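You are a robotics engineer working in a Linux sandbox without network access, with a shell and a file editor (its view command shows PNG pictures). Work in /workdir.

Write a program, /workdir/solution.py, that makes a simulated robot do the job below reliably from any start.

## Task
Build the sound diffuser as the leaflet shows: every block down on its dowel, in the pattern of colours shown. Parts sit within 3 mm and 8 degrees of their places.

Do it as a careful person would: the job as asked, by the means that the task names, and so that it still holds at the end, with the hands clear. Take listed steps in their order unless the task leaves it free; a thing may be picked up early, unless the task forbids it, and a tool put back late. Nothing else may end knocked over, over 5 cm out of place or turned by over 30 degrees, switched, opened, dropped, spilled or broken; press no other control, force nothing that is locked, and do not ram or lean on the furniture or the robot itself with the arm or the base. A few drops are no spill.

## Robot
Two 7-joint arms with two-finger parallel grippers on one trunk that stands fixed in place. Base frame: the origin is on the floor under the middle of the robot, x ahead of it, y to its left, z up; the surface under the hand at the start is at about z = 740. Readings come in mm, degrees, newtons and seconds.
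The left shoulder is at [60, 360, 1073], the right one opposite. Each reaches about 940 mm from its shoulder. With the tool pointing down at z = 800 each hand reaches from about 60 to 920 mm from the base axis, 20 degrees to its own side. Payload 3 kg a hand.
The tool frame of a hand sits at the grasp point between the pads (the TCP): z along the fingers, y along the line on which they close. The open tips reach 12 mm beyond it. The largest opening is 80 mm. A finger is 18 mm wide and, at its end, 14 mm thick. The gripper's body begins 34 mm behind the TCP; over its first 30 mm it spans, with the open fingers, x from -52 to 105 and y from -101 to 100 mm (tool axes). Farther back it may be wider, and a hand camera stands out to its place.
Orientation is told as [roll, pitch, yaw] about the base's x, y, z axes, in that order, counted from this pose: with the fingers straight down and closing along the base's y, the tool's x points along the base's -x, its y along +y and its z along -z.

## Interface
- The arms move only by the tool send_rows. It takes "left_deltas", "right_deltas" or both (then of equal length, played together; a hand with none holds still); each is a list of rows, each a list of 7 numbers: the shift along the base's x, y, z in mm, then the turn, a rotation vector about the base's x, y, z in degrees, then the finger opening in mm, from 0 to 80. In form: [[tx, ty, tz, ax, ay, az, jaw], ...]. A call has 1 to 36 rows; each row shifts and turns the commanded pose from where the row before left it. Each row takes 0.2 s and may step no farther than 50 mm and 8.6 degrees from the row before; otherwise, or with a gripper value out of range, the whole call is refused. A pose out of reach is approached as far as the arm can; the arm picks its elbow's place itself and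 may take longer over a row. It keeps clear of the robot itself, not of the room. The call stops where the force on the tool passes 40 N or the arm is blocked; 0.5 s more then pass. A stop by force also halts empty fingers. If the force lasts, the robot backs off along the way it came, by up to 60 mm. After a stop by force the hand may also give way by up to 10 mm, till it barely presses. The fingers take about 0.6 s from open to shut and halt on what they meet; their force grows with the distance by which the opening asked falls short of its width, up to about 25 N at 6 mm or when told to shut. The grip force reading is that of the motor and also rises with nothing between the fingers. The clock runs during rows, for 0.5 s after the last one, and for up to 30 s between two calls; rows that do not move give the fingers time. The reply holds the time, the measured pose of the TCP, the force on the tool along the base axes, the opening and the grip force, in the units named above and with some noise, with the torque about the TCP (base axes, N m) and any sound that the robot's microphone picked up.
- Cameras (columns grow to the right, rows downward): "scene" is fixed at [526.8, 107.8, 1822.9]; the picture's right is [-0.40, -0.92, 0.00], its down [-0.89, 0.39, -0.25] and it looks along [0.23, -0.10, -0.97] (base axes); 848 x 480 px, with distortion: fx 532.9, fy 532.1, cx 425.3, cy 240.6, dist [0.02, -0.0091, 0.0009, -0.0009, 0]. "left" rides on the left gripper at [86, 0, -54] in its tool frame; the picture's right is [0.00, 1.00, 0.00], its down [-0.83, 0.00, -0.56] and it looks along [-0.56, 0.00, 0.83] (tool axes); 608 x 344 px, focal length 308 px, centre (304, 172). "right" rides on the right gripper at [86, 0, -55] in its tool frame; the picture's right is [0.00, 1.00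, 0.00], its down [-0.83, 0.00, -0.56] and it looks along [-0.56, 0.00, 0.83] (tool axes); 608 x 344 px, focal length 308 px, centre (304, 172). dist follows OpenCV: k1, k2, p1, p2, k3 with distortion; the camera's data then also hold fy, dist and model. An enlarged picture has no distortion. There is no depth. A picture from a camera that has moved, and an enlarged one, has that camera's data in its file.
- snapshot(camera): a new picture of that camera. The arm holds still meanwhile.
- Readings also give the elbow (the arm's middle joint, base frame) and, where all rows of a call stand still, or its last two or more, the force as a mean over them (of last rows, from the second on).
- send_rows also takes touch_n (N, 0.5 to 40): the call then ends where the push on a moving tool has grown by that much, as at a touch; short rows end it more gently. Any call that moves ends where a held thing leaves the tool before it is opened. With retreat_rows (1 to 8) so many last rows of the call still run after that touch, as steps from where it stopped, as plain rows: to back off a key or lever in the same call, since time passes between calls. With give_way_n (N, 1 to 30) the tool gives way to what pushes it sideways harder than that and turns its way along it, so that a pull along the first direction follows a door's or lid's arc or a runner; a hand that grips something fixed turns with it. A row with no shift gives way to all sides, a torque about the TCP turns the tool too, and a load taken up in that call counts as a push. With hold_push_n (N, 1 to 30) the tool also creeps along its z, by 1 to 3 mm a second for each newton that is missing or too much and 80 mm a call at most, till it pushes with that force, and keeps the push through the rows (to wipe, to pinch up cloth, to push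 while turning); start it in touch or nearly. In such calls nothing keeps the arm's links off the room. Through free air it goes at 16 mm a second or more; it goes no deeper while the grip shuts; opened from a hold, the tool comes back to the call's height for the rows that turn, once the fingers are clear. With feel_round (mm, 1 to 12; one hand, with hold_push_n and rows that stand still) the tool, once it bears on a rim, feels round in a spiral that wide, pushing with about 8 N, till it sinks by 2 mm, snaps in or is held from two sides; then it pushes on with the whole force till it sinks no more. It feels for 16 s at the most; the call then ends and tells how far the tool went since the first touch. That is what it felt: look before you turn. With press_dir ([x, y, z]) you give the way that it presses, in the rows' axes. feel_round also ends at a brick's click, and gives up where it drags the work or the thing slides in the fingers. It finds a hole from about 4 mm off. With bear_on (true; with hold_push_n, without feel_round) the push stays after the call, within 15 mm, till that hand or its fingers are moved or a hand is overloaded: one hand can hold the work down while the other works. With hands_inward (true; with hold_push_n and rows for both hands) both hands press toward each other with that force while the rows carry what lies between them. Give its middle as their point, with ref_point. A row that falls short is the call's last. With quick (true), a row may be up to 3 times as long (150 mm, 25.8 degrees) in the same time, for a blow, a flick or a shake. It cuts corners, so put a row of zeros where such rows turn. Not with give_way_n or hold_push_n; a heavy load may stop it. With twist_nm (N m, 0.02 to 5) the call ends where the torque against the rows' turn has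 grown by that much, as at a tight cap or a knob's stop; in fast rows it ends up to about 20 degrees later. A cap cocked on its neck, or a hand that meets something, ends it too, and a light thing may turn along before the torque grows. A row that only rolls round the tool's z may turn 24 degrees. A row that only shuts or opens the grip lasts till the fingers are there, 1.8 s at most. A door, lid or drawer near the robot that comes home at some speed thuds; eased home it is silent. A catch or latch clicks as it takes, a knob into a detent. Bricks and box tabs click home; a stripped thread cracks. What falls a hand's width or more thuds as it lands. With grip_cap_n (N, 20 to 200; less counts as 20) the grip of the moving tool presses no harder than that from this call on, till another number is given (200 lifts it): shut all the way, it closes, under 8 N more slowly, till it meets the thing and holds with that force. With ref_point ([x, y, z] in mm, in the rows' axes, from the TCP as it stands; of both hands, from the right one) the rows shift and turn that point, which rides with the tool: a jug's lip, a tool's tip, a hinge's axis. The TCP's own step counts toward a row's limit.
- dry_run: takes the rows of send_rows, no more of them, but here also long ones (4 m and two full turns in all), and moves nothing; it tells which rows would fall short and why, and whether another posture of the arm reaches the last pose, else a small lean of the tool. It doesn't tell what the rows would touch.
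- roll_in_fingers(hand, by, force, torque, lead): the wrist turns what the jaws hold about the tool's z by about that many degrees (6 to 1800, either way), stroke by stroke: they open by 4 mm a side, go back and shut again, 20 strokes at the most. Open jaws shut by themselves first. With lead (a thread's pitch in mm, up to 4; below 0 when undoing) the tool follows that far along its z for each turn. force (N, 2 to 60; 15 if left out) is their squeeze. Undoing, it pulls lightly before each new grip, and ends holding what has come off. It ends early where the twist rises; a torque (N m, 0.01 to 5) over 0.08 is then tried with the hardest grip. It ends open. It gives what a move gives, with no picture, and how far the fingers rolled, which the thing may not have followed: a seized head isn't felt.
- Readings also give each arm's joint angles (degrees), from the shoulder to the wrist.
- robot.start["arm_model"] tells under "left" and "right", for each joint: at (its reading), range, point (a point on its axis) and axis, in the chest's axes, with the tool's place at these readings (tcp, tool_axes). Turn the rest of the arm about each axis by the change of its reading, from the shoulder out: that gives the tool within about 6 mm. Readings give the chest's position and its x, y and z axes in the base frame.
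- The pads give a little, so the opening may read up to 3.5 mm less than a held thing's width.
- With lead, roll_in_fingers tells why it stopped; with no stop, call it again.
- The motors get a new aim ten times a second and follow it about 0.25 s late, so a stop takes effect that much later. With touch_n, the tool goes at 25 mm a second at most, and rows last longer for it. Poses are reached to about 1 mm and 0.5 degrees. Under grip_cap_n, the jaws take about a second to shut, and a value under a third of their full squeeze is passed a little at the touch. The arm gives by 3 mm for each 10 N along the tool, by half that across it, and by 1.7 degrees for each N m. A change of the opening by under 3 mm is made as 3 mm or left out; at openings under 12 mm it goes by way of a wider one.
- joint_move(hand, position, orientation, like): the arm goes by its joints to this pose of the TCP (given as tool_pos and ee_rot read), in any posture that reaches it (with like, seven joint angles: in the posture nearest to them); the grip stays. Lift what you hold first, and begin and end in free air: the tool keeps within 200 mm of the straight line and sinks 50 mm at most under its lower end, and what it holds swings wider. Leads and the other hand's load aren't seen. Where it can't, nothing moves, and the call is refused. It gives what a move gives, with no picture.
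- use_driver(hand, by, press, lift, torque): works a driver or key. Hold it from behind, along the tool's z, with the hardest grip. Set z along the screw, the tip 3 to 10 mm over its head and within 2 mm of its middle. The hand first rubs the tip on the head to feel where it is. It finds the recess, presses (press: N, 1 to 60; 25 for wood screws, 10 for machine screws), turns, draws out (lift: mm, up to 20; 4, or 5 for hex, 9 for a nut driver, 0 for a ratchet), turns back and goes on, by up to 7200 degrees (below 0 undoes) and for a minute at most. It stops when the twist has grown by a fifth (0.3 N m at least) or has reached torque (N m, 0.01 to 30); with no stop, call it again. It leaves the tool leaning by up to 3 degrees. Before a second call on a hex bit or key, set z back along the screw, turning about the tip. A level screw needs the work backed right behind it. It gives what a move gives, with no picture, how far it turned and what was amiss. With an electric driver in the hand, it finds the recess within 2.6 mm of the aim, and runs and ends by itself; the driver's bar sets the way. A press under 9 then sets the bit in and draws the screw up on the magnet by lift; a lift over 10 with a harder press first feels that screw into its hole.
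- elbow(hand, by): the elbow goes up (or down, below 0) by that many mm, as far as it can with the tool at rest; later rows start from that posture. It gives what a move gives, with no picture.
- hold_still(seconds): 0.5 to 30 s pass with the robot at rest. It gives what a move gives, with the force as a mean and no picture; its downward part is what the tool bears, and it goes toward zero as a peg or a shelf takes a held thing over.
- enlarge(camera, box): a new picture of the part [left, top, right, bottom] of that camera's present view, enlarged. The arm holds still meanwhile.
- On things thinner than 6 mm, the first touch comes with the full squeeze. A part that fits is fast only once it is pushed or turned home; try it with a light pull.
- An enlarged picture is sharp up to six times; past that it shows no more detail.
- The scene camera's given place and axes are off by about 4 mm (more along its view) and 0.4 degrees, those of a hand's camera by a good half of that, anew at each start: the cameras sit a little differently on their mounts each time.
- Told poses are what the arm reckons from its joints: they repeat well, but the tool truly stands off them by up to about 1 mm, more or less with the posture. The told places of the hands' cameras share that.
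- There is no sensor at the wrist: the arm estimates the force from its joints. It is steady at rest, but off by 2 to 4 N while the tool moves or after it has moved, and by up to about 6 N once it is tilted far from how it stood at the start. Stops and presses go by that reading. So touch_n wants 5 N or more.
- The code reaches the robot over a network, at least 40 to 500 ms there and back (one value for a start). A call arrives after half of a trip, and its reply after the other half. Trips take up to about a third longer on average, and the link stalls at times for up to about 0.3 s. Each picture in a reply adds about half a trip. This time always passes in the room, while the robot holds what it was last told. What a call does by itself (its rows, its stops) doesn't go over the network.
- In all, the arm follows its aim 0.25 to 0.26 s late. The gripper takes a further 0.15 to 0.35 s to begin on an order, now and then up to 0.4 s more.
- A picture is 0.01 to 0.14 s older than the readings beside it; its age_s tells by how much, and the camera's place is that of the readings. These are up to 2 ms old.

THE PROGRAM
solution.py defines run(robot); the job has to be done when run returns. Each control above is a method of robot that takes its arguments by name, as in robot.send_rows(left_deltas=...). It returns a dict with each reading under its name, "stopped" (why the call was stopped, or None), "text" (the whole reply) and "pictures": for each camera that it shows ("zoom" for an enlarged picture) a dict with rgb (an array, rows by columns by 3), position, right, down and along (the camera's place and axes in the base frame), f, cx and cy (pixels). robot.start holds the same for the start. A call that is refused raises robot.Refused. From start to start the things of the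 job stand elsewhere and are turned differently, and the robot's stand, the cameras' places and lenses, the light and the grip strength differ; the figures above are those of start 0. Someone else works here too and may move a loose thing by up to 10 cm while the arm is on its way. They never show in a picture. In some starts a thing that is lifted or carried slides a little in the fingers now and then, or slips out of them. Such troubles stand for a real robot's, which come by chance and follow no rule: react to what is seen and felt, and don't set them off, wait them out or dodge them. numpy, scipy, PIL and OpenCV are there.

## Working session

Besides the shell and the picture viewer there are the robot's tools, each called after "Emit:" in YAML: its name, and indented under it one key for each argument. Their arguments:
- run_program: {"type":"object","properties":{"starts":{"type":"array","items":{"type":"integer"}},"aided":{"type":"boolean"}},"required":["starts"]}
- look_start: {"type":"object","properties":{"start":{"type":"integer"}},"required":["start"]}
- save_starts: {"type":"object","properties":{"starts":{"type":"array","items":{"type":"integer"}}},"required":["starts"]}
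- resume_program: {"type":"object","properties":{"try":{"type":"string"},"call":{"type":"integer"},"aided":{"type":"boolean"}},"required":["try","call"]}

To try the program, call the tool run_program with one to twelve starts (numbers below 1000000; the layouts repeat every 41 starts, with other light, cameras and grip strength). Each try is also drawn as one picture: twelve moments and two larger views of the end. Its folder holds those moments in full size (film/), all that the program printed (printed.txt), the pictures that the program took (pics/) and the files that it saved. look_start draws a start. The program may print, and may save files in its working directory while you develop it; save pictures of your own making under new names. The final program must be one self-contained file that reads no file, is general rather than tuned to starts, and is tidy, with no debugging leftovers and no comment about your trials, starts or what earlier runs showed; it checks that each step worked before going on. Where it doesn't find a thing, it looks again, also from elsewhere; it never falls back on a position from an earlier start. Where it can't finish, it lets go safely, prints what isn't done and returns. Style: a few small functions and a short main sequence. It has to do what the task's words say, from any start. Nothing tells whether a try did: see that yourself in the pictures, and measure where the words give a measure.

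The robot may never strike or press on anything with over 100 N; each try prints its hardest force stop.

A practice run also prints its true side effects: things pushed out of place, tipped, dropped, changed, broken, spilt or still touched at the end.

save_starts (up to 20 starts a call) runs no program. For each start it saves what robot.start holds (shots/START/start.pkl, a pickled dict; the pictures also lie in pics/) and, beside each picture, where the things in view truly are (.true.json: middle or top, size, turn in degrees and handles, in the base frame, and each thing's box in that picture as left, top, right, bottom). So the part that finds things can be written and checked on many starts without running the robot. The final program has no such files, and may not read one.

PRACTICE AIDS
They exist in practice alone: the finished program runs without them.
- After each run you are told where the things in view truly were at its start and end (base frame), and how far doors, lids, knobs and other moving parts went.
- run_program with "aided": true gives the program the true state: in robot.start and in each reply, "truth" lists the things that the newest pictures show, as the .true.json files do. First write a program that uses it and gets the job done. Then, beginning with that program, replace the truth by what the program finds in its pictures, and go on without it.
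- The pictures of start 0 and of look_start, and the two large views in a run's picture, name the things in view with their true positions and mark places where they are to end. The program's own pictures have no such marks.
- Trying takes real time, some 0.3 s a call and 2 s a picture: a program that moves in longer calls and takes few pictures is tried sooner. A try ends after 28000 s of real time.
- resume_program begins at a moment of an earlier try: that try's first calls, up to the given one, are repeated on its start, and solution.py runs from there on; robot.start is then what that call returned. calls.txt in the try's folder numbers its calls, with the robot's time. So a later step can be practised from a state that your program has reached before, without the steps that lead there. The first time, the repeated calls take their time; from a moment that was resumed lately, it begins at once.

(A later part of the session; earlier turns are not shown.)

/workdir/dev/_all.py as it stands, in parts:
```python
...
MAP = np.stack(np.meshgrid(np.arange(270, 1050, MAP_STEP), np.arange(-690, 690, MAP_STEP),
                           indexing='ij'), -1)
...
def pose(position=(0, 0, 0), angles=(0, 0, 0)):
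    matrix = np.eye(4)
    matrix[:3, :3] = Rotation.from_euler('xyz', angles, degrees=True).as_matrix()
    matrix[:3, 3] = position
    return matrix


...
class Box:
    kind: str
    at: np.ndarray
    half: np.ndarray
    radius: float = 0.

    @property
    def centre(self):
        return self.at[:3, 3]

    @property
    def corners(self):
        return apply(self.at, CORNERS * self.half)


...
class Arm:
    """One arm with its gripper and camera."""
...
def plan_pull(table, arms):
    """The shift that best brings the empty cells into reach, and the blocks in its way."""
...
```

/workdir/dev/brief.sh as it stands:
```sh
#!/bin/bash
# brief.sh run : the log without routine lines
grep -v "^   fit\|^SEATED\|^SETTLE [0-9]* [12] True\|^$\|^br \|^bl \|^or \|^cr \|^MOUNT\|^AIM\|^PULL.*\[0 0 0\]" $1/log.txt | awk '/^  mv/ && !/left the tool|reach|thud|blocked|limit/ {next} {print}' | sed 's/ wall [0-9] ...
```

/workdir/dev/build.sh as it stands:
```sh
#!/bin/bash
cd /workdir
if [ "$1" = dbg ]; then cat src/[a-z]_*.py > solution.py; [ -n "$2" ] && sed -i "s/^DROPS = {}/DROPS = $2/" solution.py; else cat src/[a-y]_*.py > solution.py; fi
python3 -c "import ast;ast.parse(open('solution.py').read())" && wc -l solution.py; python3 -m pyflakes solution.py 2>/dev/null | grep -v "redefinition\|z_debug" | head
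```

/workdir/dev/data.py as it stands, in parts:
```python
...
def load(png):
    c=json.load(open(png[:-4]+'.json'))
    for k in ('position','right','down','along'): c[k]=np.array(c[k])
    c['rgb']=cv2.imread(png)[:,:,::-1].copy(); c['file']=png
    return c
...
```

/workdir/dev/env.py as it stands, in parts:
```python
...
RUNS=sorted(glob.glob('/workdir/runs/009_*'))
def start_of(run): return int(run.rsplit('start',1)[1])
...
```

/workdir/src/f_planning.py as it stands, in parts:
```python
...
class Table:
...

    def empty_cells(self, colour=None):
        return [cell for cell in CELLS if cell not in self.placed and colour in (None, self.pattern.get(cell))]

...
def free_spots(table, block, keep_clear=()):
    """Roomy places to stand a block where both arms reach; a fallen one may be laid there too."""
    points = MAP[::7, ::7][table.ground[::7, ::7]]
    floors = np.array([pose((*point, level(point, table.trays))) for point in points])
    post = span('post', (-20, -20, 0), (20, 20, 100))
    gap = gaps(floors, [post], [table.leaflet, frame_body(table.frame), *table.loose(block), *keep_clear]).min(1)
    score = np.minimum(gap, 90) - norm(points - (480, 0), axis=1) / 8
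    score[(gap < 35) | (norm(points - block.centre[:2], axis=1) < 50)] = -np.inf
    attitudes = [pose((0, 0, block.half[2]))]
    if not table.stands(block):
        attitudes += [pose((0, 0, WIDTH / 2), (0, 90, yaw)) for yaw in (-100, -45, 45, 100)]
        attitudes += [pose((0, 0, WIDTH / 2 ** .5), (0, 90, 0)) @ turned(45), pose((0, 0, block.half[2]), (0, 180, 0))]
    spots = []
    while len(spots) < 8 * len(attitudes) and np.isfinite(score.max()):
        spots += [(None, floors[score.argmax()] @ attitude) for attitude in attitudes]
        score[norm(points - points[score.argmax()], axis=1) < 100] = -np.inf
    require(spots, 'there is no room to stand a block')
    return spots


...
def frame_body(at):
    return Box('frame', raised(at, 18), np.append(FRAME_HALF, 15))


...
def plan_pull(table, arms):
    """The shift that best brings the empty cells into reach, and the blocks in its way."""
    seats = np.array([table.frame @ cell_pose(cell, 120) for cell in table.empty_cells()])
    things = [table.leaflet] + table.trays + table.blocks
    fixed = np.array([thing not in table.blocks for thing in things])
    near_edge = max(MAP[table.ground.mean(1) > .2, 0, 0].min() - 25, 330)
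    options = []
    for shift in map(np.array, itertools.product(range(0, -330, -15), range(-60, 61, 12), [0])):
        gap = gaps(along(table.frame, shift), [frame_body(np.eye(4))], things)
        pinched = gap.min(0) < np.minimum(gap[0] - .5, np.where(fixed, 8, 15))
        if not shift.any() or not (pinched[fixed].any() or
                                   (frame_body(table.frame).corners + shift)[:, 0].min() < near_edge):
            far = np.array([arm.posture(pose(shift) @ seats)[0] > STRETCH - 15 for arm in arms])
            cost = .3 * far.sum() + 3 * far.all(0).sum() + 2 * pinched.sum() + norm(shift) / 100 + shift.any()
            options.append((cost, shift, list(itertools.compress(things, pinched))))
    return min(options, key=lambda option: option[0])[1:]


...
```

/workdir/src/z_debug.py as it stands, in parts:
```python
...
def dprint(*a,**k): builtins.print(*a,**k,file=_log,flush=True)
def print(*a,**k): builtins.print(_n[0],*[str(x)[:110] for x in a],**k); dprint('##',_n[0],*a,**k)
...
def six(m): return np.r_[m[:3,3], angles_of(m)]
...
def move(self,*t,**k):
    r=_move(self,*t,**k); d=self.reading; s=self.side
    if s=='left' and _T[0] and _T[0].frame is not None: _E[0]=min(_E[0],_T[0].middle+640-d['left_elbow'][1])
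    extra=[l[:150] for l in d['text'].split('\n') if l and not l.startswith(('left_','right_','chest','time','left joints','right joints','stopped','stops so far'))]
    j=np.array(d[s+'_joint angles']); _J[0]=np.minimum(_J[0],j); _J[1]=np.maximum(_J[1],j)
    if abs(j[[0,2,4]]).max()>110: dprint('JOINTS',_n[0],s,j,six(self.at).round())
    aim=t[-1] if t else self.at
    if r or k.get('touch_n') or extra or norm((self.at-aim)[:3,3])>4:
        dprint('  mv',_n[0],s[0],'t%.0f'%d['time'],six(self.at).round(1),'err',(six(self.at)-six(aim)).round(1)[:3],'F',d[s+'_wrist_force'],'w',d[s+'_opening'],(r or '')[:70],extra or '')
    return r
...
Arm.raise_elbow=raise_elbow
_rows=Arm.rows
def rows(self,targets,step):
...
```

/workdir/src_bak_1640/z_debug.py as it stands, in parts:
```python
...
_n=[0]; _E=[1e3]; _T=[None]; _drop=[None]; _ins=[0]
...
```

View /workdir/view/a.png

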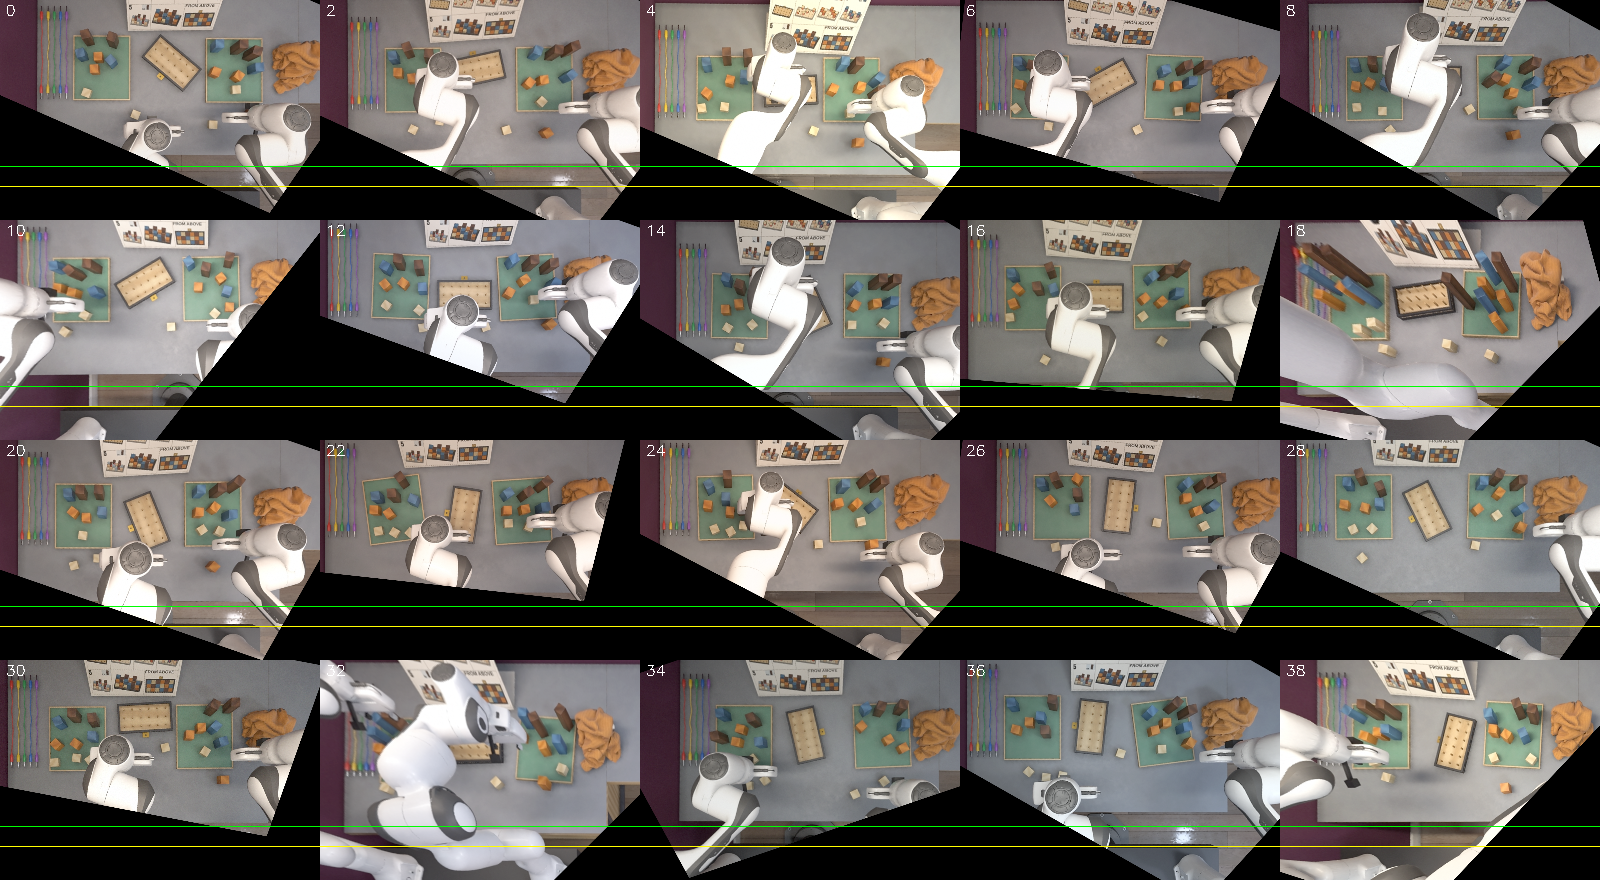

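```bash
cd /workdir && python3 - <<'E'
def sub(f,a,b):
    s=open(f).read(); assert s.count(a)==1,(f,a,s.count(a)); open(f,'w').write(s.replace(a,b))
sub('src/f_planning.py','''    def empty_cells(self, colour=None):''','''    @property
    def near_edge(self):
        return MAP[self.ground.mean(1) > .2, 0, 0].min() - 36

    def empty_cells(self, colour=None):''')
sub('src/f_planning.py','''    """Roomy places to stand a block where both arms reach; a fallen one may be laid there too."""
    points = MAP[::7, ::7][table.ground[::7, ::7]]
''','''    """Roomy places, well back from the edge, to stand a block; a fallen one may be laid there too."""
    points = MAP[::7, ::7][(table.ground & (MAP[..., 0] > table.near_edge + 120))[::7, ::7]]
''')
sub('src/f_planning.py','''    near_edge = max(MAP[table.ground.mean(1) > .2, 0, 0].min() - 25, 330)
''','')
sub('src/f_planning.py','''        if not shift.any() or not (pinched[fixed].any() or
                                   (frame_body(table.frame).corners + shift)[:, 0].min() < near_edge):
''','''        margin = frame_body(table.frame).corners[:, 0].min() + shift[0] - table.near_edge
        if not shift.any() or (margin > 70 and not pinched[fixed].any()):
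''')
E
cat dev/t_right.py; cd dev; (timeout 550 python3 t_right.py 0 1 > /tmp/r0.txt 2>&1 &); timeout 550 python3 t_right.py 1 1 > /tmp/r1.txt 2>&1; sleep 10; cat /tmp/r0.txt /tmp/r1.txt | cut -c1-200
```

```text
from t_plans import *
import warnings; warnings.simplefilter('ignore')
rng=np.random.default_rng(int(sys.argv[2])); out=[]
for run in RUNS[int(sys.argv[1])::2]:
  for trial in range(4):
    t=pickle.load(open(f'/workdir/dev/tab_{start_of(run)}.pkl','rb')); arms=[Arm(R,'left'),Arm(R,'right')]; t0=time.time()
    shift,way=plan_pull(t,arms); t.frame=pose(shift)@t.frame; t.blocks=[b for b in t.blocks if b not in way]
    colour=list(HEIGHT)[trial]; b=next(b for b in t.blocks if b.kind==colour); t.blocks.remove(b)
    for c in CELLS:
        if HEIGHT[t.pattern[c]]<HEIGHT[colour]: t.placed[c]=t.pattern[c]
    t.blocks=[x for x in t.blocks if HEIGHT[x.kind]>=HEIGHT[colour]]
    for _ in range(1000):
        u=rng.uniform()**.5; p=b.centre*u+(1-u)*t.frame[:3,3]+rng.normal(0,45,3); flip=trial<2 and rng.uniform()<.3
        n=block_at(colour,pose((*p[:2],level(p,t.trays)+(b.half[2] if flip else 20)),(0,180 if flip else 90,rng.uniform(0,360))))
        if apart(n,t.blocks+[frame_body(t.frame),t.leaflet])>2 and apart(n,tray_boxes(t.trays))>-.1: break
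    t.blocks.append(n); print(start_of(run),colour[:2],n.centre[:2].round().astype(int),'%.0f'%lean(n.at),end=' ')
    for _ in range(8):
        if all(map(t.stands,t.blocks)): break
        try: p=next_plan(t,arms)
        except Setback as e:
            print(e,end=''); pickle.dump(t,open(f'/tmp/fail_{start_of(run)}_{colour}.pkl','wb')); break
        t.blocks.remove(p.block); tw=abs((six(p.grip)[5]+45)%90-45)>5; t.blocks.append(replace(p.block,at=raised(p.target@turned(45),-8.28) if abs(p.target[2,0])>.6<abs(p.target[2,1]) else p.target)); out.append((p.arm.side,p.start@p.grip,p.target@p.grip))
        print('|%s %s %.0f>%.0f b%.0f (%.0f)'%(p.arm.side[0]+'T'*int(tw),p.block.kind[:2],lean(p.start@p.grip),lean(p.target@p.grip),lean(p.target),p.score),end=' ')
    print('%.0fs'%(time.time()-t0),flush=True)
pickle.dump(out,open(f'/tmp/moves{sys.argv[1]}.pkl','wb'))
101 cr [574 303] 90 |r cr 36>54 b0 (-2) 5s
101 or [669 267] 90 |l or 0>0 b90 (-29) |l or 30>60 b0 (5) 11s
101 bl [769 502] 90 |l bl 12>12 b90 (-29) |l bl 48>42 b0 (8) 10s
101 br [834 411] 90 |l br 12>12 b90 (-32) |r br 30>60 b0 (5) 9s
108 cr [547 330] 180 |l cr 6>6 b180 (-117) |l cr 54>36 b90 (-51) |r cr 36>54 b0 (-3) 14s
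108 or [ 697 -134] 90 |r or 0>0 b90 (-26) |r or 48>42 b0 (4) 13s
108 bl [ 809 -308] 90 |r bl 36>54 b0 (3) 6s
108 br [ 834 -330] 90 |r br 30>60 b0 (5) 6s
112 cr [639 312] 90 |l cr 0>0 b90 (-31) |l cr 36>54 b0 (1) 12s
112 or [631 395] 90 |l or 0>0 b90 (-26) |r or 54>36 b0 (6) 14s
112 bl [722 435] 90 |l bl 0>0 b90 (-26) |l bl 42>48 b0 (8) 12s
112 br [ 659 -121] 90 |r br 0>0 b90 (-26) |l br 36>54 b0 (8) 12s
118 cr [562 272] 90 |l cr 0>0 b0 (16) |r cr 6>6 b90 (-34) |r cr 36>54 b0 (-0) 12s
118 or [544 363] 90 |l or 0>0 b90 (-27) |l or 30>60 b0 (4) 10s
118 bl [763 440] 90 |l bl 0>0 b0 (18) |l bl 0>0 b90 (-25) |l bl 48>42 b0 (7) 13s
118 br [631 -26] 90 |l br 36>54 b0 (0) 5s
85 cr [693 420] 90 |l cr 0>0 b90 (-31) |l cr 60>30 b0 (1) 9s
85 or [751 398] 90 |l or 0>0 b0 (19) |l bl 0>0 b0 (19) |l or 30>60 b0 (-0) 18s
85 bl [ 641 -257] 90 |l bl 30>60 b0 (5) 5s
85 br [ 775 -263] 90 |r br 0>0 b90 (-26) |r br 42>48 b0 (6) 10s
91 cr [700 243] 90 |l cr 0>0 b90 (-31) |r cr 36>54 b0 (0) 12s
91 or [ 701 -170] 90 |r or 0>0 b90 (-32) |r or 48>42 b0 (6) 13s
91 bl [ 773 -177] 90 |r bl 0>0 b90 (-26) |l bl 48>42 b0 (9) 12s
106 cr [672 420] 90 |l cr 12>12 b90 (-33) |l cr 60>30 b0 (0) 11s
106 or [667 452] 180 |l or 30>60 b90 (-42) |l or 30>60 b0 (3) 13s
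106 bl [864 422] 90 |l br 12>12 b0 (15) |l bl 0>0 b90 (-35) |r bl 42>48 b0 (4) 16s
106 br [879 333] 90 |lT br 33>60 b0 (3) 16s
110 cr [441 252] 90 |r cr 36>54 b0 (-5) 6s
110 or [645 174] 90 |l or 30>60 b0 (1) 6s
110 bl [712 190] 90 |l bl 0>0 b90 (-28) |l bl 48>42 b0 (8) 11s
110 br [665 195] 90 |l br 0>0 b90 (-29) |l br 48>42 b0 (8) 12s
115 cr [448 274] 90 |l cr 12>12 b90 (-30) |l cr 60>30 b0 (-1) 11s
115 or [620  30] 180 |l or 36>54 b90 (-44) |l or 54>36 b0 (4) 13s
115 bl [ 534 -221] 90 |l bl 42>48 b0 (6) 6s
115 br [ 764 -475] 90 |r br 0>0 b90 (-26) |l br 30>60 b0 (5) 12s
82 cr [ 639 -346] 90 |r cr 18>18 b90 (-38) |l cr 60>30 b0 (-1) 10s
82 or [ 549 -512] 90 |r or 48>42 b0 (1) 6s
82 bl [ 736 -121] 90 |r bl 0>0 b90 (-34) |r bl 42>48 b0 (8) 11s
82 br [ 776 -304] 90 |r br 0>0 b90 (-25) |r br 36>54 b0 (8) 11s
89 cr [ 434 -146] 90 |l cr 0>0 b90 (-30) |r cr 60>30 b0 (-1) 11s
89 or [ 650 -333] 90 |r or 12>12 b90 (-31) |r or 54>36 b0 (7) 11s
89 bl [ 686 -351] 90 |r bl 0>0 b90 (-24) |r bl 42>48 b0 (8) 11s
89 br [ 788 -318] 90 |r br 0>0 b90 (-26) |r br 36>54 b0 (8) 10s
94 cr [699 437] 90 |l cr 36>54 b0 (-8) 5s
94 or [731 484] 90 |l or 30>60 b0 (5) 7s
94 bl [746 351] 90 |l bl 54>36 b0 (-3) 7s
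94 br [844 397] 90 |l br 6>6 b90 (-27) |r br 42>48 b0 (8) 12s
```

```bash
cd /workdir/dev && cat > t_edge2.py <<'E'
from t_plans import *
ims=[]
for run in RUNS:
    t=pickle.load(open(f'/workdir/dev/tab_{start_of(run)}.pkl','rb')); arms=[Arm(R,'left'),Arm(R,'right')]
    shift,way=plan_pull(t,arms); fr=pose(shift)@t.frame
    print(start_of(run),t.near_edge,np.mean([x.centre[0] for x in t.trays]).round(),'d',(np.mean([x.centre[0] for x in t.trays])-t.near_edge).round(),'nearest block',min(b.centre[0] for b in t.blocks).round(),shift,'frame margin',(frame_body(fr).corners[:,0].min()-t.near_edge).round())
    ims.append(cv2.resize(t.ground[::-1,::-1].astype(np.uint8)*200+30,None,fx=.8,fy=.8))
cv2.imwrite('../view/a.png',np.vstack([np.hstack(ims[i:i+4]) for i in range(0,12,4)]))
E
python3 t_edge2.py
```

```text
101 342.0 763.0 d 421.0 nearest block 505.0 [-180  -12    0] frame margin 132.0
106 339.0 751.0 d 412.0 nearest block 567.0 [-90   0   0] frame margin 197.0
108 339.0 765.0 d 426.0 nearest block 496.0 [-165    0    0] frame margin 123.0
110 336.0 761.0 d 425.0 nearest block 509.0 [-135  -48    0] frame margin 116.0
112 291.0 715.0 d 424.0 nearest block 504.0 [-210    0    0] frame margin 233.0
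115 270.0 665.0 d 395.0 nearest block 360.0 [-105   12    0] frame margin 142.0
118 339.0 748.0 d 409.0 nearest block 513.0 [-210  -12    0] frame margin 72.0
82 339.0 767.0 d 428.0 nearest block 471.0 [-150    0    0] frame margin 164.0
85 339.0 755.0 d 416.0 nearest block 551.0 [-225    0    0] frame margin 113.0
89 339.0 760.0 d 421.0 nearest block 470.0 [-120    0    0] frame margin 128.0
91 336.0 756.0 d 420.0 nearest block 451.0 [-150   12    0] frame margin 187.0
94 342.0 762.0 d 420.0 nearest block 558.0 [-45   0   0] frame margin 263.0
```

View /workdir/view/a.png

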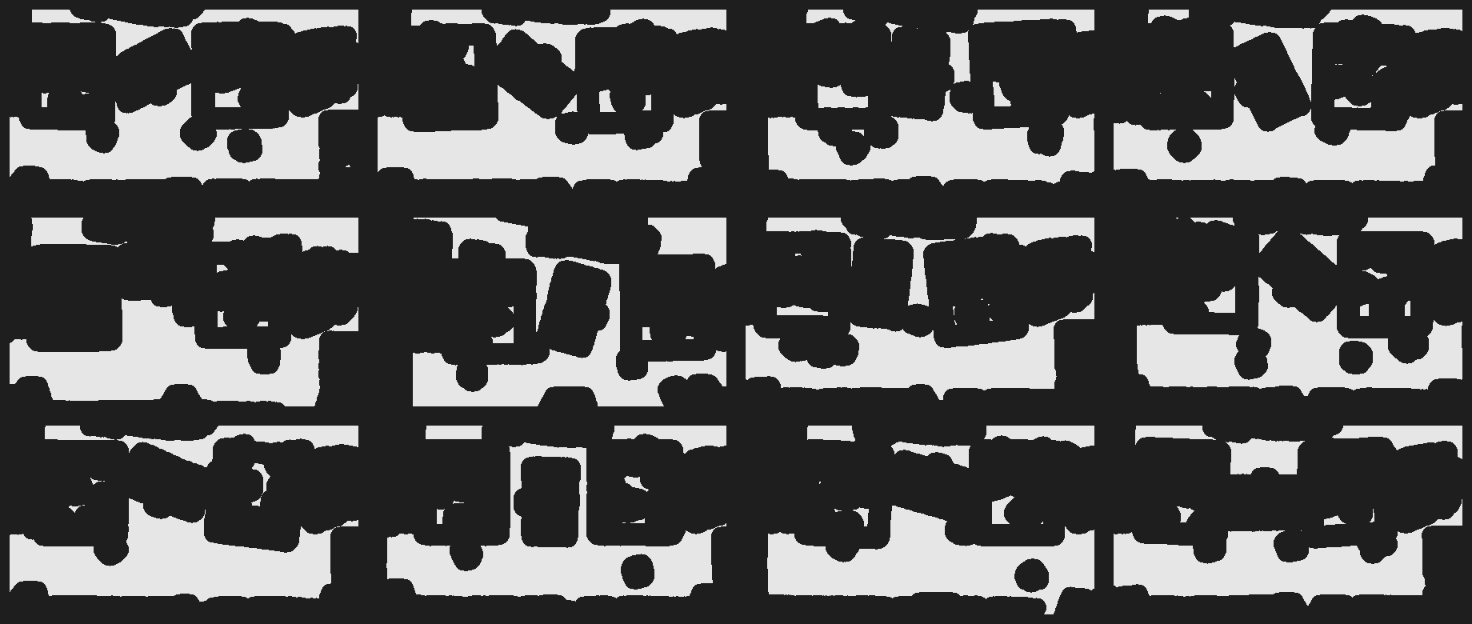

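```bash
cd /workdir && python3 - <<'E'
def sub(f,a,b):
    s=open(f).read(); assert s.count(a)==1,(f,a,s.count(a)); open(f,'w').write(s.replace(a,b))
sub('src/f_planning.py','''    """Roomy places, well back from the edge, to stand a block; a fallen one may be laid there too."""
    points = MAP[::7, ::7][(table.ground & (MAP[..., 0] > table.near_edge + 120))[::7, ::7]]
''','''    """Roomy places, well back from the edges, to stand a block; a fallen one may be laid there too."""
    inland = (MAP[..., 0] > table.near_edge + 120) & (abs(MAP[..., 1] - table.middle) < 480)
    points = MAP[::7, ::7][(table.ground & inland)[::7, ::7]]
''')
sub('src/f_planning.py','margin > 70','margin > 100')
sub('src/z_debug.py',"""    if abs(j[[0,2,4]]).max()>110: dprint('JOINTS',_n[0],s,j,six(self.at).round())
""","")
sub('src/z_debug.py',"_rows=Arm.rows","""_uw=Arm.unwind
def unwind(self):
    n=_n[0]; j=self.reading[self.side+'_joint angles']; _uw(self)
    if _n[0]>n: dprint('UNWIND',n,self.side,j,self.reading[self.side+'_joint angles'],self.reading['stopped'])
Arm.unwind=unwind
_rows=Arm.rows""")
E
grep -n "DROPS" runs/019_start12/*.py 2>/dev/null | head -3; ls runs/019_start12 | grep -v pkl; dev/build.sh dbg '{2:1.0,5:0.9,9:1.0,13:0.85,16:1.0,20:1.0}'
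```

```text
1364:DROPS = {4:0.97, 10:0.97, 14:0.97, 16:0.97, 19:0.97, 22:0.97}
1424:    _ins[0]+=1; _drop[0]=DROPS.get(_ins[0]); return _insert(table,plan)
calls.txt
film
film.png
log.txt
pics
printed.txt
solution.py
1512 solution.py
```

Emit:
run_program:
  starts: [11,12,13,16,22,23]

```text
start 11: the program ran to its end; ended at 4189 s after 1450 calls; force stops 0; side effects: none; picture: runs/023_start11/film.png
truly, at the start (base frame, mm): diffuser frame middle [688.0, -112.0, 755.0], turned 1.0 degrees; cream block middle [614.0, 133.0, 763.0], turned -22.0 degrees; orange block middle [602.0, -488.0, 775.0], turned 99.0 degrees; cream block middle [614.0, 213.0, 763.0], turned 170.0 degrees; blue block middle [778.0, 319.0, 788.0], turned -15.0 degrees; brown block middle [677.0, 251.0, 800.0], turned 24.0 degrees; orange block middle [714.0, -328.0, 775.0], turned -92.0 degrees; orange block middle [743.0, 252.0, 775.0], turned -23.0 degrees; brown block middle [848.0, -425.0, 800.0], turned -96.0 degrees; blue block middle [791.0, -350.0, 788.0], turned -30.0 degrees; cream block middle [591.0, -315.0, 763.0], turned 31.0 degrees; orange block middle [692.0, 315.0, 775.0], turned 73.0 degrees; blue block middle [691.0, -514.0, 788.0], turned -106.0 degrees; blue block middle [687.0, 165.0, 788.0], turned -2.0 degrees; cream block middle [401.0, 307.0, 755.0], turned -40.0 degrees; brown block middle [775.0, -467.0, 800.0], turned -171.0 degrees
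truly, at the end (base frame, mm): diffuser frame middle [568.0, -50.0, 755.0], turned 1.0 degrees; cream block middle [548.0, -104.0, 770.0], turned 0.0 degrees; orange block middle [672.0, -103.0, 782.0], turned -179.0 degrees; cream block middle [671.0, -20.0, 770.0], turned 91.0 degrees; blue block middle [548.0, -62.0, 795.0], turned -89.0 degrees; brown block middle [479.0, 129.0, 792.0], turned 0.0 degrees; orange block middle [589.0, -21.0, 782.0], turned 0.0 degrees; orange block middle [630.0, -62.0, 782.0], turned -89.0 degrees; brown block middle [848.0, -425.0, 800.0], turned -96.0 degrees; blue block middle [671.0, -61.0, 795.0], turned 91.0 degrees; cream block middle [589.0, -62.0, 770.0], turned 91.0 degrees; orange block middle [465.0, -63.0, 782.0], turned -88.0 degrees; blue block middle [589.0, -103.0, 795.0], turned -90.0 degrees; blue block middle [476.0, 33.0, 783.0], turned -39.0 degrees; cream block middle [506.0, -22.0, 770.0], turned -89.0 degrees; brown block middle [775.0, -467.0, 800.0], turned -171.0 degrees
60 Setback: a cream block slipped out.
144 Setback: a cream block slipped out.
208 Setback: not all the blocks are in sight.
270 Setback: not all the blocks are in sight.
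334 Setback: no cream block is in sight.
397 Setback: no cream block is in sight.
460 Setback: no cream block is in sight.
638 Setback: a orange block slipped out.
770 Setback: a blue block slipped out.
836 Setback: not all the blocks are in sight.
899 Setback: not all the blocks are in sight.
995 Setback: no blue block is in sight.
1037 Setback: not all the blocks are in sight.
1078 Setback: not all the blocks are in sight.
1119 Setback: no blue block is in sight.
1162 Setback: no blue block is in sight.
1200 Setback: no blue block is in sight.
1242 Setback: no blue block is in sight.
1284 Setback: no blue block is in sight.
1324 Setback: no blue block is in sight.
1367 Setback: no blue block is in sight.
1408 Setback: no blue block is in sight.
1448 Setback: no blue block is in sight.
1450 Not done. Cells (row, column) without their block: [(0, 0), (0, 2), (0, 4), (1, 1), (2, 4)]
1450 wall 187 cpu 1463 j -99..93 -18..61 -55..116 58..166 -62..70 1..125 -193..94

start 12: the program ran to its end; ended at 4067 s after 1420 calls; force stops 0; side effects: none; picture: runs/023_start12/film.png
truly, at the start (base frame, mm): diffuser frame middle [732.0, 83.0, 755.0], turned -90.0 degrees; cream block middle [667.0, 463.0, 763.0], turned -126.0 degrees; orange block middle [574.0, -323.0, 767.0], turned -48.0 degrees; cream block middle [643.0, 306.0, 763.0], turned 140.0 degrees; blue block middle [839.0, 457.0, 788.0], turned 152.0 degrees; brown block middle [862.0, 393.0, 800.0], turned -96.0 degrees; orange block middle [723.0, -125.0, 775.0], turned -119.0 degrees; orange block middle [767.0, 378.0, 775.0], turned 53.0 degrees; brown block middle [856.0, -219.0, 800.0], turned -85.0 degrees; blue block middle [871.0, -137.0, 788.0], turned 28.0 degrees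; cream block middle [562.0, -16.0, 755.0], turned 109.0 degrees; orange block middle [762.0, 464.0, 775.0], turned -141.0 degrees; blue block middle [759.0, -329.0, 788.0], turned 150.0 degrees; blue block middle [741.0, 286.0, 788.0], turned -177.0 degrees; cream block middle [559.0, 288.0, 755.0], turned 99.0 degrees; brown block middle [842.0, -306.0, 800.0], turned -173.0 degrees
truly, at the end (base frame, mm): diffuser frame middle [687.0, 83.0, 755.0], turned -90.0 degrees; cream block middle [635.0, 186.0, 770.0], turned 180.0 degrees; orange block middle [635.0, 145.0, 782.0], turned -91.0 degrees; cream block middle [675.0, 63.0, 770.0], turned -1.0 degrees; blue block middle [675.0, 104.0, 795.0], turned 90.0 degrees; brown block middle [716.0, 103.0, 807.0], turned -91.0 degrees; orange block middle [634.0, -20.0, 782.0], turned -90.0 degrees; orange block middle [716.0, 62.0, 782.0], turned 0.0 degrees; brown block middle [634.0, 21.0, 807.0], turned 0.0 degrees; blue block middle [675.0, -20.0, 795.0], turned -1.0 degrees; cream block middle [717.0, 145.0, 770.0], turned -177.0 degrees; orange block middle [676.0, 186.0, 782.0], turned -91.0 degrees; blue block middle [634.0, 63.0, 795.0], turned 179.0 degrees; blue block middle [717.0, 186.0, 795.0], turned -179.0 degrees; cream block middle [634.0, 104.0, 770.0], turned -1.0 degrees; brown block middle [716.0, 21.0, 807.0], turned -90.0 degrees
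61 Setback: a cream block slipped out.
116 Setback: the left arm stopped in row 13 (left hand): the held thing left the tool; the commanded pose is now t
241 Setback: a cream block slipped out.
362 Setback: a orange block slipped out.
424 Setback: the right arm stopped in row 5 (right hand): the held thing left the tool; the commanded pose is now 
465 Setback: the right arm stopped in row 4 (right hand): the held thing left the tool; the commanded pose is now 
656 Setback: a orange block slipped out.
752 Setback: a blue block slipped out.
851 Setback: a brown block slipped out.
988 Setback: not every block is down in its place.
1032 Setback: not all the blocks are in sight.
1069 Setback: not all the blocks are in sight.
1113 Setback: no cream block is in sight.
1144 Setback: no cream block is in sight.
1178 Setback: no cream block is in sight.
1227 Setback: no cream block is in sight.
1270 Setback: no cream block is in sight.
1307 Setback: no cream block is in sight.
1352 Setback: no cream block is in sight.
1383 Setback: a cream block cannot be gripped.
1418 Setback: no cream block is in sight.
1420 Not done. Cells (row, column) without their block: [(0, 1)]
1420 wall 301 cpu 1355 j -54..61 -25..64 -39..69 58..168 -56..73 8..122 -186..97

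start 13: the program ran to its end; ended at 2109 s after 779 calls; force stops 0; side effects: none; picture: runs/023_start13/film.png
truly, at the start (base frame, mm): diffuser frame middle [666.0, 126.0, 755.0], turned -25.0 degrees; cream block middle [559.0, 483.0, 763.0], turned 68.0 degrees; orange block middle [592.0, -187.0, 775.0], turned -151.0 degrees; cream block middle [447.0, 301.0, 755.0], turned -70.0 degrees; blue block middle [791.0, 484.0, 788.0], turned -102.0 degrees; brown block middle [774.0, 419.0, 800.0], turned -93.0 degrees; orange block middle [636.0, -91.0, 775.0], turned 45.0 degrees; orange block middle [657.0, 437.0, 775.0], turned -61.0 degrees; brown block middle [779.0, -172.0, 800.0], turned -68.0 degrees; blue block middle [766.0, -79.0, 788.0], turned 40.0 degrees; cream block middle [552.0, -117.0, 763.0], turned -80.0 degrees; orange block middle [675.0, 502.0, 775.0], turned -98.0 degrees; blue block middle [647.0, -255.0, 788.0], turned -54.0 degrees; blue block middle [649.0, 343.0, 788.0], turned 36.0 degrees; cream block middle [560.0, 341.0, 763.0], turned 130.0 degrees; brown block middle [728.0, -259.0, 800.0], turned 162.0 degrees
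truly, at the end (base frame, mm): diffuser frame middle [577.0, 116.0, 755.0], turned -25.0 degrees; cream block middle [590.0, 96.0, 770.0], turned -27.0 degrees; orange block middle [647.0, 23.0, 782.0], turned 65.0 degrees; cream block middle [461.0, 111.0, 770.0], turned -115.0 degrees; blue block middle [496.0, 186.0, 795.0], turned -115.0 degrees; brown block middle [645.0, 116.0, 807.0], turned -115.0 degrees; orange block middle [498.0, 94.0, 782.0], turned 65.0 degrees; orange block middle [608.0, 133.0, 782.0], turned -115.0 degrees; brown block middle [610.0, 41.0, 807.0], turned 65.0 degrees; blue block middle [553.0, 113.0, 795.0], turned -115.0 degrees; cream block middle [535.0, 76.0, 770.0], turned 157.0 degrees; orange block middle [627.0, 78.0, 782.0], turned -118.0 degrees; blue block middle [573.0, 59.0, 795.0], turned -25.0 degrees; blue block middle [665.0, 61.0, 795.0], turned -25.0 degrees; brown block middle [570.0, 151.0, 807.0], turned 155.0 degrees; orange block middle [478.0, 149.0, 782.0], turned 66.0 degrees
62 Setback: a cream block slipped out.
123 Setback: not all the blocks are in sight.
237 Setback: a cream block slipped out.
365 Setback: a orange block slipped out.
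466 Setback: a blue block slipped out.
583 Setback: a blue block slipped out.
702 Setback: a brown block slipped out.
779 wall 282 cpu 521 j -123..62 -22..72 -32..104 37..166 -50..30 8..121 -191..96

start 16: the program ran to its end; ended at 2286 s after 860 calls; force stops 0; side effects: none; picture: runs/023_start16/film.png
truly, at the start (base frame, mm): diffuser frame middle [717.0, 120.0, 755.0], turned -90.0 degrees; cream block middle [611.0, 542.0, 763.0], turned -82.0 degrees; orange block middle [640.0, -302.0, 775.0], turned 139.0 degrees; blue block middle [808.0, 519.0, 788.0], turned -81.0 degrees; brown block middle [740.0, 398.0, 800.0], turned -84.0 degrees; orange block middle [696.0, -104.0, 775.0], turned -141.0 degrees; orange block middle [743.0, 499.0, 775.0], turned -47.0 degrees; brown block middle [813.0, -200.0, 800.0], turned -87.0 degrees; blue block middle [794.0, -136.0, 788.0], turned -142.0 degrees; cream block middle [614.0, -102.0, 763.0], turned 36.0 degrees; orange block middle [674.0, 521.0, 775.0], turned -68.0 degrees; blue block middle [717.0, -256.0, 788.0], turned -5.0 degrees; blue block middle [738.0, 327.0, 788.0], turned -160.0 degrees; cream block middle [404.0, 374.0, 755.0], turned 150.0 degrees; brown block middle [830.0, -271.0, 800.0], turned 152.0 degrees; orange block middle [680.0, -185.0, 775.0], turned 133.0 degrees
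truly, at the end (base frame, mm): diffuser frame middle [611.0, 84.0, 755.0], turned -90.0 degrees; cream block middle [641.0, 146.0, 770.0], turned 180.0 degrees; orange block middle [557.0, -19.0, 782.0], turned 178.0 degrees; cream block middle [640.0, -19.0, 770.0], turned 0.0 degrees; blue block middle [599.0, 105.0, 795.0], turned -1.0 degrees; brown block middle [600.0, 146.0, 807.0], turned -91.0 degrees; orange block middle [599.0, 23.0, 782.0], turned -90.0 degrees; orange block middle [600.0, 187.0, 782.0], turned -91.0 degrees; brown block middle [558.0, 23.0, 807.0], turned -91.0 degrees; blue block middle [641.0, 187.0, 795.0], turned -87.0 degrees; cream block middle [558.0, 105.0, 770.0], turned 0.0 degrees; orange block middle [559.0, 146.0, 782.0], turned 179.0 degrees; blue block middle [558.0, 64.0, 795.0], turned 89.0 degrees; blue block middle [599.0, -19.0, 795.0], turned -180.0 degrees; cream block middle [559.0, 188.0, 770.0], turned 90.0 degrees; brown block middle [640.0, 22.0, 807.0], turned 179.0 degrees
61 Setback: the left arm stopped in row 6 (left hand): the held thing left the tool; the commanded pose is now th
132 Setback: the left arm stopped in row 4 (left hand): the held thing left the tool; the commanded pose is now th
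243 Setback: a orange block slipped out.
332 Setback: a blue block slipped out.
457 Setback: a blue block slipped out.
514 Setback: not all the blocks are in sight.
568 Setback: not all the blocks are in sight.
647 Setback: no blue block is in sight.
743 Setback: a brown block slipped out.
801 Setback: the right arm stopped in row 17 (right hand): the held thing left the tool; the commanded pose is now
860 wall 281 cpu 612 j -128..57 -30..65 -33..109 54..167 -45..74 3..124 -191..82

start 22: the program ran to its end; ended at 2612 s after 945 calls; force stops 0; side effects: none; picture: runs/023_start22/film.png
truly, at the start (base frame, mm): diffuser frame middle [724.0, 89.0, 755.0], turned -9.0 degrees; cream block middle [642.0, 488.0, 763.0], turned -79.0 degrees; orange block middle [676.0, -321.0, 775.0], turned -24.0 degrees; cream block middle [634.0, 336.0, 763.0], turned -131.0 degrees; blue block middle [798.0, 484.0, 788.0], turned -82.0 degrees; brown block middle [803.0, 404.0, 800.0], turned 93.0 degrees; orange block middle [738.0, -125.0, 775.0], turned -89.0 degrees; orange block middle [723.0, 432.0, 775.0], turned -56.0 degrees; brown block middle [811.0, -208.0, 800.0], turned -145.0 degrees; blue block middle [814.0, -124.0, 788.0], turned 123.0 degrees; cream block middle [679.0, -136.0, 763.0], turned -178.0 degrees; orange block middle [740.0, 500.0, 775.0], turned -91.0 degrees; blue block middle [749.0, -293.0, 788.0], turned -82.0 degrees; blue block middle [784.0, 314.0, 788.0], turned 68.0 degrees; cream block middle [635.0, 411.0, 763.0], turned -31.0 degrees; brown block middle [857.0, -290.0, 800.0], turned 131.0 degrees
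truly, at the end (base frame, mm): diffuser frame middle [588.0, 67.0, 755.0], turned -9.0 degrees; cream block middle [531.0, 105.0, 770.0], turned 172.0 degrees; orange block middle [484.0, 70.0, 782.0], turned -9.0 degrees; cream block middle [606.0, 53.0, 770.0], turned -99.0 degrees; blue block middle [565.0, 59.0, 795.0], turned -98.0 degrees; brown block middle [803.0, 404.0, 800.0], turned 93.0 degrees; orange block middle [682.0, -1.0, 782.0], turned -8.0 degrees; orange block middle [612.0, 93.0, 782.0], turned 171.0 degrees; brown block middle [811.0, -208.0, 800.0], turned -145.0 degrees; blue block middle [814.0, -124.0, 788.0], turned 123.0 degrees; cream block middle [559.0, 18.0, 770.0], turned -98.0 degrees; orange block middle [647.0, 46.0, 782.0], turned -99.0 degrees; blue block middle [649.0, -253.0, 768.0], turned 43.0 degrees; blue block middle [490.0, 112.0, 795.0], turned 172.0 degrees; cream block middle [694.0, 81.0, 770.0], turned -99.0 degrees; brown block middle [857.0, -290.0, 800.0], turned 131.0 degrees
62 Setback: a cream block slipped out.
148 Setback: a cream block slipped out.
288 Setback: a orange block slipped out.
439 Setback: a blue block slipped out.
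539 Setback: a blue block slipped out.
608 Setback: the left arm fell short.
655 Setback: the left arm fell short.
701 Setback: the left arm fell short.
748 Setback: the left arm fell short.
794 Setback: the left arm fell short.
840 Setback: the left arm fell short.
887 Setback: the left arm fell short.
934 Setback: the left arm fell short.
937 Setback: the left arm fell short.
940 Setback: the left arm fell short.
943 Setback: the left arm fell short.
945 Not done. Cells (row, column) without their block: [(0, 2), (0, 4), (1, 1), (1, 5), (2, 3), (2, 4)]
945 wall 281 cpu 682 j -76..56 -22..67 -26..63 56..165 -82..69 -4..122 -191..111

start 23: the program ran to its end; ended at 2279 s after 745 calls; force stops 0; side effects: none; picture: runs/023_start23/film.png
truly, at the start (base frame, mm): diffuser frame middle [708.0, 52.0, 755.0], turned 102.0 degrees; cream block middle [508.0, 358.0, 755.0], turned -112.0 degrees; orange block middle [589.0, -370.0, 775.0], turned 174.0 degrees; cream block middle [590.0, 279.0, 763.0], turned 36.0 degrees; blue block middle [793.0, 469.0, 788.0], turned -80.0 degrees; brown block middle [823.0, 384.0, 800.0], turned -111.0 degrees; orange block middle [730.0, -197.0, 775.0], turned -45.0 degrees; orange block middle [716.0, 405.0, 775.0], turned -168.0 degrees; brown block middle [774.0, -266.0, 800.0], turned 149.0 degrees; blue block middle [827.0, -180.0, 788.0], turned -37.0 degrees; cream block middle [655.0, -196.0, 763.0], turned -24.0 degrees; orange block middle [727.0, 475.0, 775.0], turned 116.0 degrees; blue block middle [712.0, -364.0, 788.0], turned 129.0 degrees; blue block middle [700.0, 299.0, 788.0], turned -91.0 degrees; cream block middle [582.0, 461.0, 763.0], turned -99.0 degrees; brown block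 middle [808.0, -349.0, 800.0], turned -87.0 degrees
truly, at the end (base frame, mm): diffuser frame middle [603.0, 39.0, 755.0], turned 103.0 degrees; orange block middle [589.0, -370.0, 775.0], turned 174.0 degrees; cream block middle [610.0, 62.0, 770.0], turned -77.0 degrees; orange block middle [730.0, -197.0, 775.0], turned -45.0 degrees; brown block middle [774.0, -266.0, 800.0], turned 149.0 degrees; blue block middle [827.0, -180.0, 788.0], turned -37.0 degrees; cream block middle [677.0, -49.0, 770.0], turned 102.0 degrees; blue block middle [712.0, -364.0, 788.0], turned 129.0 degrees; blue block middle [700.0, 299.0, 788.0], turned -91.0 degrees; cream block middle [552.0, 133.0, 770.0], turned -168.0 degrees; brown block middle [808.0, -349.0, 800.0], turned -87.0 degrees; orange block middle [710.0, -265.0, 775.0], turned -82.0 degrees; brown block middle [765.0, 293.0, 800.0], turned 57.0 degrees; cream block middle [588.0, -27.0, 770.0], turned 12.0 degrees; timber block board middle [710.0, -265.0, 746.0], turned -90.0 degrees; wood block board middle [698.0, 383.0, 746.0], turned -88.0 degrees
61 Setback: a cream block slipped out.
134 Setback: a cream block slipped out.
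191 Setback: not all the blocks are in sight.
247 Setback: not all the blocks are in sight.
303 Setback: no cream block is in sight.
359 Setback: no cream block is in sight.
414 Setback: no cream block is in sight.
467 Setback: no cream block is in sight.
522 Setback: no cream block is in sight.
577 Setback: no cream block is in sight.
633 Setback: no cream block is in sight.
687 Setback: no cream block is in sight.
743 Setback: no cream block is in sight.
745 Not done. Cells (row, column) without their block: [(0, 0), (0, 2), (0, 3), (0, 4), (1, 0), (1, 1), (1, 2), (1, 4), (1, 5), (2, 1), (2, 2), (2, 3), (2, 4), (2, 5
745 wall 291 cpu 702 j -43..45 -5..53 -23..52 61..152 -44..26 10..122 -180..76
```

```bash
cd /workdir; dev/brief.sh runs/023_start23 190 | sed -n 6,40p; echo ======; dev/brief.sh runs/023_start22 260 | sed -n '/## 539/,/## 701/p'
```

```text
PLAN 37 left cream [581 462 763.] -> (0, 5) [552 135 770.] lean 0>0 grip [0 9 0.] 0>0 score 10.2
PLAN 52 right cream [ 655 -196 763.] -> (2, 0) [678 -49 770.] lean 0>0 grip [0 9 0.] 0>0 score 9.9
 mv 60 r t208 [677.5 -50 909.5 0.2 -0.1 102.7] err [-0.1 -0.3 -0.3] F [-2.4, -1.0, 1.0] w 0.0 ['heard: thud']
## 61 Setback: a cream block slipped out.
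FRAME [613.62 42.34 102.66] 0.83
STRAY 93 cream [675 -60 761.] 5 cr 0.65 [677 -50]; ([677  -50  769  0  1  12.]), 'lean 1', 'hole 0.00 -0.55') 9s
SURVEY 93 16 2
PLAN 93 left cream [589 279 763.] -> (1, 3) [609 62 770.] lean 0>0 grip [ 0 12 0.] 0>0 score 8.6
PLAN 109 right cream [ 486 -353 755.] -> (0, 1) [587 -27 770.] lean 0>0 grip [0 9 0.] 0>0 score 8.4
PLAN 125 left cream [507 358 755.] -> (2, 2) [659 31 770.] lean 0>0 grip [-11 9 0.] 0>0 score 5.4
 mv 133 l t420 [ 669.4 33.1 909.1 0.3 0.4 -167.4] err [-0.6 -0 0.2] F [-0.8, 0.4, -0.9] w 0.0 ['heard: thud']
## 134 Setback: a cream block slipped out.
FRAME [613.67 42 102.89] 0.83
STRAY 168 cream [639 147 752.] 6 cr 0.22 [619 131]; None 13s
ELBOW 174 right [306.1, -310.1, 1282.2] [301.0, -299.9, 1286.1] 0.5 80.0
ELBOW 177 right [310.9, -240.9, 1244.8] [297.9, -223.9, 1251.0] 0.5 80.0
STRAY 179 cream [657 57 752.] 4 cr 0.15 [653 15]; None 15s
STRAY 191 cream [621 -69 752.] 6 cr 0.26 [606 -65]; None 10s
SURVEY 191 13 4
## 191 Setback: not all the blocks are in sight.
FRAME [613.84 42.16 102.85] 0.81
STRAY 219 cream [657 57 752.] 4 cr 0.13 [628 9]; None 9s
STRAY 232 cream [639 147 752.] 6 cr 0.24 [619 131]; None 16s
ELBOW 242 right [271.1, -306.1, 1315.9] [259.1, -285.0, 1321.1] 0.4 80.0
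ELBOW 245 right [332.0, -308.0, 1246.2] [323.0, -286.8, 1253.0] 0.4 80.0
STRAY 247 cream [621 -69 752.] 6 cr 0.25 [607 -64]; None 21s
SURVEY 247 13 4
## 247 Setback: not all the blocks are in sight.
FRAME [613.76 42.1 102.85] 0.79
STRAY 275 cream [657 57 752.] 4 cr 0.18 [652 9]; None 8s
ELBOW 277 left [330.1, 339.9, 1256.1] [324.0, 322.9, 1260.9] 1.1 79.7
STRAY 289 cream [639 147 752.] 6 cr 0.23 [620 124]; None 7s
ELBOW 301 right [333.0, -311.0, 1245.1] [328.0, -299.0, 1250.0] 0.3 80.0
STRAY 303 cream [621 -69 752.] 6 cr 0.21 [609 -66]; None 9s
SURVEY 303 13 4
======
## 539 Setback: a blue block slipped out.
FRAME [585.66 56.73 -8.66] 0.86
STRAY 570 blue [ 711 -105 752.] 5 bl 0.93 [ 720 -115]; ([ 720  -115  770  -140  -87  -91.]), 'lean 92', 'hole -0.07 -0.10') 8s
SURVEY 570 6 12
PLAN 570 right blue [ 720 -115 770.] -> None [ 648 -249 768.] lean 92>90 grip [-6 0 0.] 3>0 score -25.6
STRAY 594 blue [ 648 -249 768.] 6 bl 0.96 [ 648 -249]; ([ 648  -249  767  -90  -1  45.]), 'lean 90', 'hole 0.18 -0.05') 21s
PLAN 594 left blue [ 648 -249 767.] -> None [459 339 780.] lean 90>0 grip [12 36 0.] 30>60 score 2.9
 mv 602 l t1654 [ 623.1 -222.9 921.6 1.2 -30 -45.5] err [ 152.1 -561.7 -48.1] F [0.3, 0.8, -0.5] w 39.8 ['left hand out of reach, approached as far as the arm can: row 6 (row 6: the arm would meet the other arm; short by 22.0 mm and 0.0 degrees)']
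## 608 Setback: the left arm fell short.
 mv 609 l t1669 [ 623.3 -223.9 921.6 1.7 -30 -46.2] err [ 0.5 -0.4 -8.4] F [1.5, 1.7, -0.7] w 44.8 ['left hand out of reach, approached as far as the arm can: row 6 (row 6: the arm would meet the other arm; short by 9.0 mm and 0.0 degrees)']
FRAME [585.56 56.68 -8.59] 0.84
STRAY 640 blue [ 657 -258 752.] 6 bl 0.96 [ 647 -249]; ([ 647  -249  767  -90  -1  44.]), 'lean 90', 'hole 0.10 -0.05') 14s
SURVEY 640 6 12
PLAN 640 left blue [ 647 -249 767.] -> None [522 255 780.] lean 90>0 grip [12 31 0.] 30>60 score 6.7
ELBOW 642 left [318.0, 209.0, 1203.9] [289.0, 178.9, 1220.1] 0.4 49.8
 mv 649 l t1793 [ 626.2 -226.8 913.3 0.5 -30.1 -45.8] err [ 92.2 -481.5 -52.1] F [0.3, 0.4, -2.6] w 39.8 ['left hand out of reach, approached as far as the arm can: row 6 (row 6: the arm would meet the other arm; short by 25.0 mm and 0.0 degrees)']
 mv 650 l t1794 [ 626.4 -227 914.3 0.5 -30.1 -45.8] err [ 0.9 0.3 -2.9] F [0.1, 0.3, -2.9] w 39.8 ['left hand out of reach, approached as far as the arm can: row 1 (row 1: the arm would meet the other arm; short by 3.0 mm and 0.0 degrees)']
## 655 Setback: the left arm fell short.
 mv 656 l t1807 [ 625.2 -226.8 912.7 0.7 -30.2 -46.5] err [ -0.9 -0.3 -17.3] F [0.3, 1.6, 0.2] w 44.8 ['left hand out of reach, approached as far as the arm can: row 6 (row 6: the arm would meet the other arm; short by 17.0 mm and 0.0 degrees)']
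FRAME [585.55 56.68 -8.64] 0.85
STRAY 687 blue [ 657 -267 752.] 6 bl 0.94 [ 647 -250]; ([ 647  -250  767  -131  90  3.]), 'lean 90', 'hole 0.10 0.00') 9s
SURVEY 687 6 12
PLAN 687 left blue [ 647 -250 767.] -> None [522 255 780.] lean 90>0 grip [12 31 0.] 30>60 score 7.8
 mv 695 l t1922 [ 625 -228.1 913.4 -0.1 -30 -46.2] err [ 91.2 -482.6 -52.4] F [0.7, 1.4, -1.6] w 39.8 ['left hand out of reach, approached as far as the arm can: row 6 (row 6: the arm would meet the other arm; short by 25.0 mm and 0.0 degrees)']
 mv 696 l t1923 [ 625.1 -228.1 913.3 -0.1 -30 -46.3] err [ 0.4 -0.3 -4 ] F [0.6, 1.5, -1.4] w 39.8 ['left hand out of reach, approached as far as the arm can: row 1 (row 1: the arm would meet the other arm; short by 4.0 mm and 0.0 degrees)']
## 701 Setback: the left arm fell short.
```

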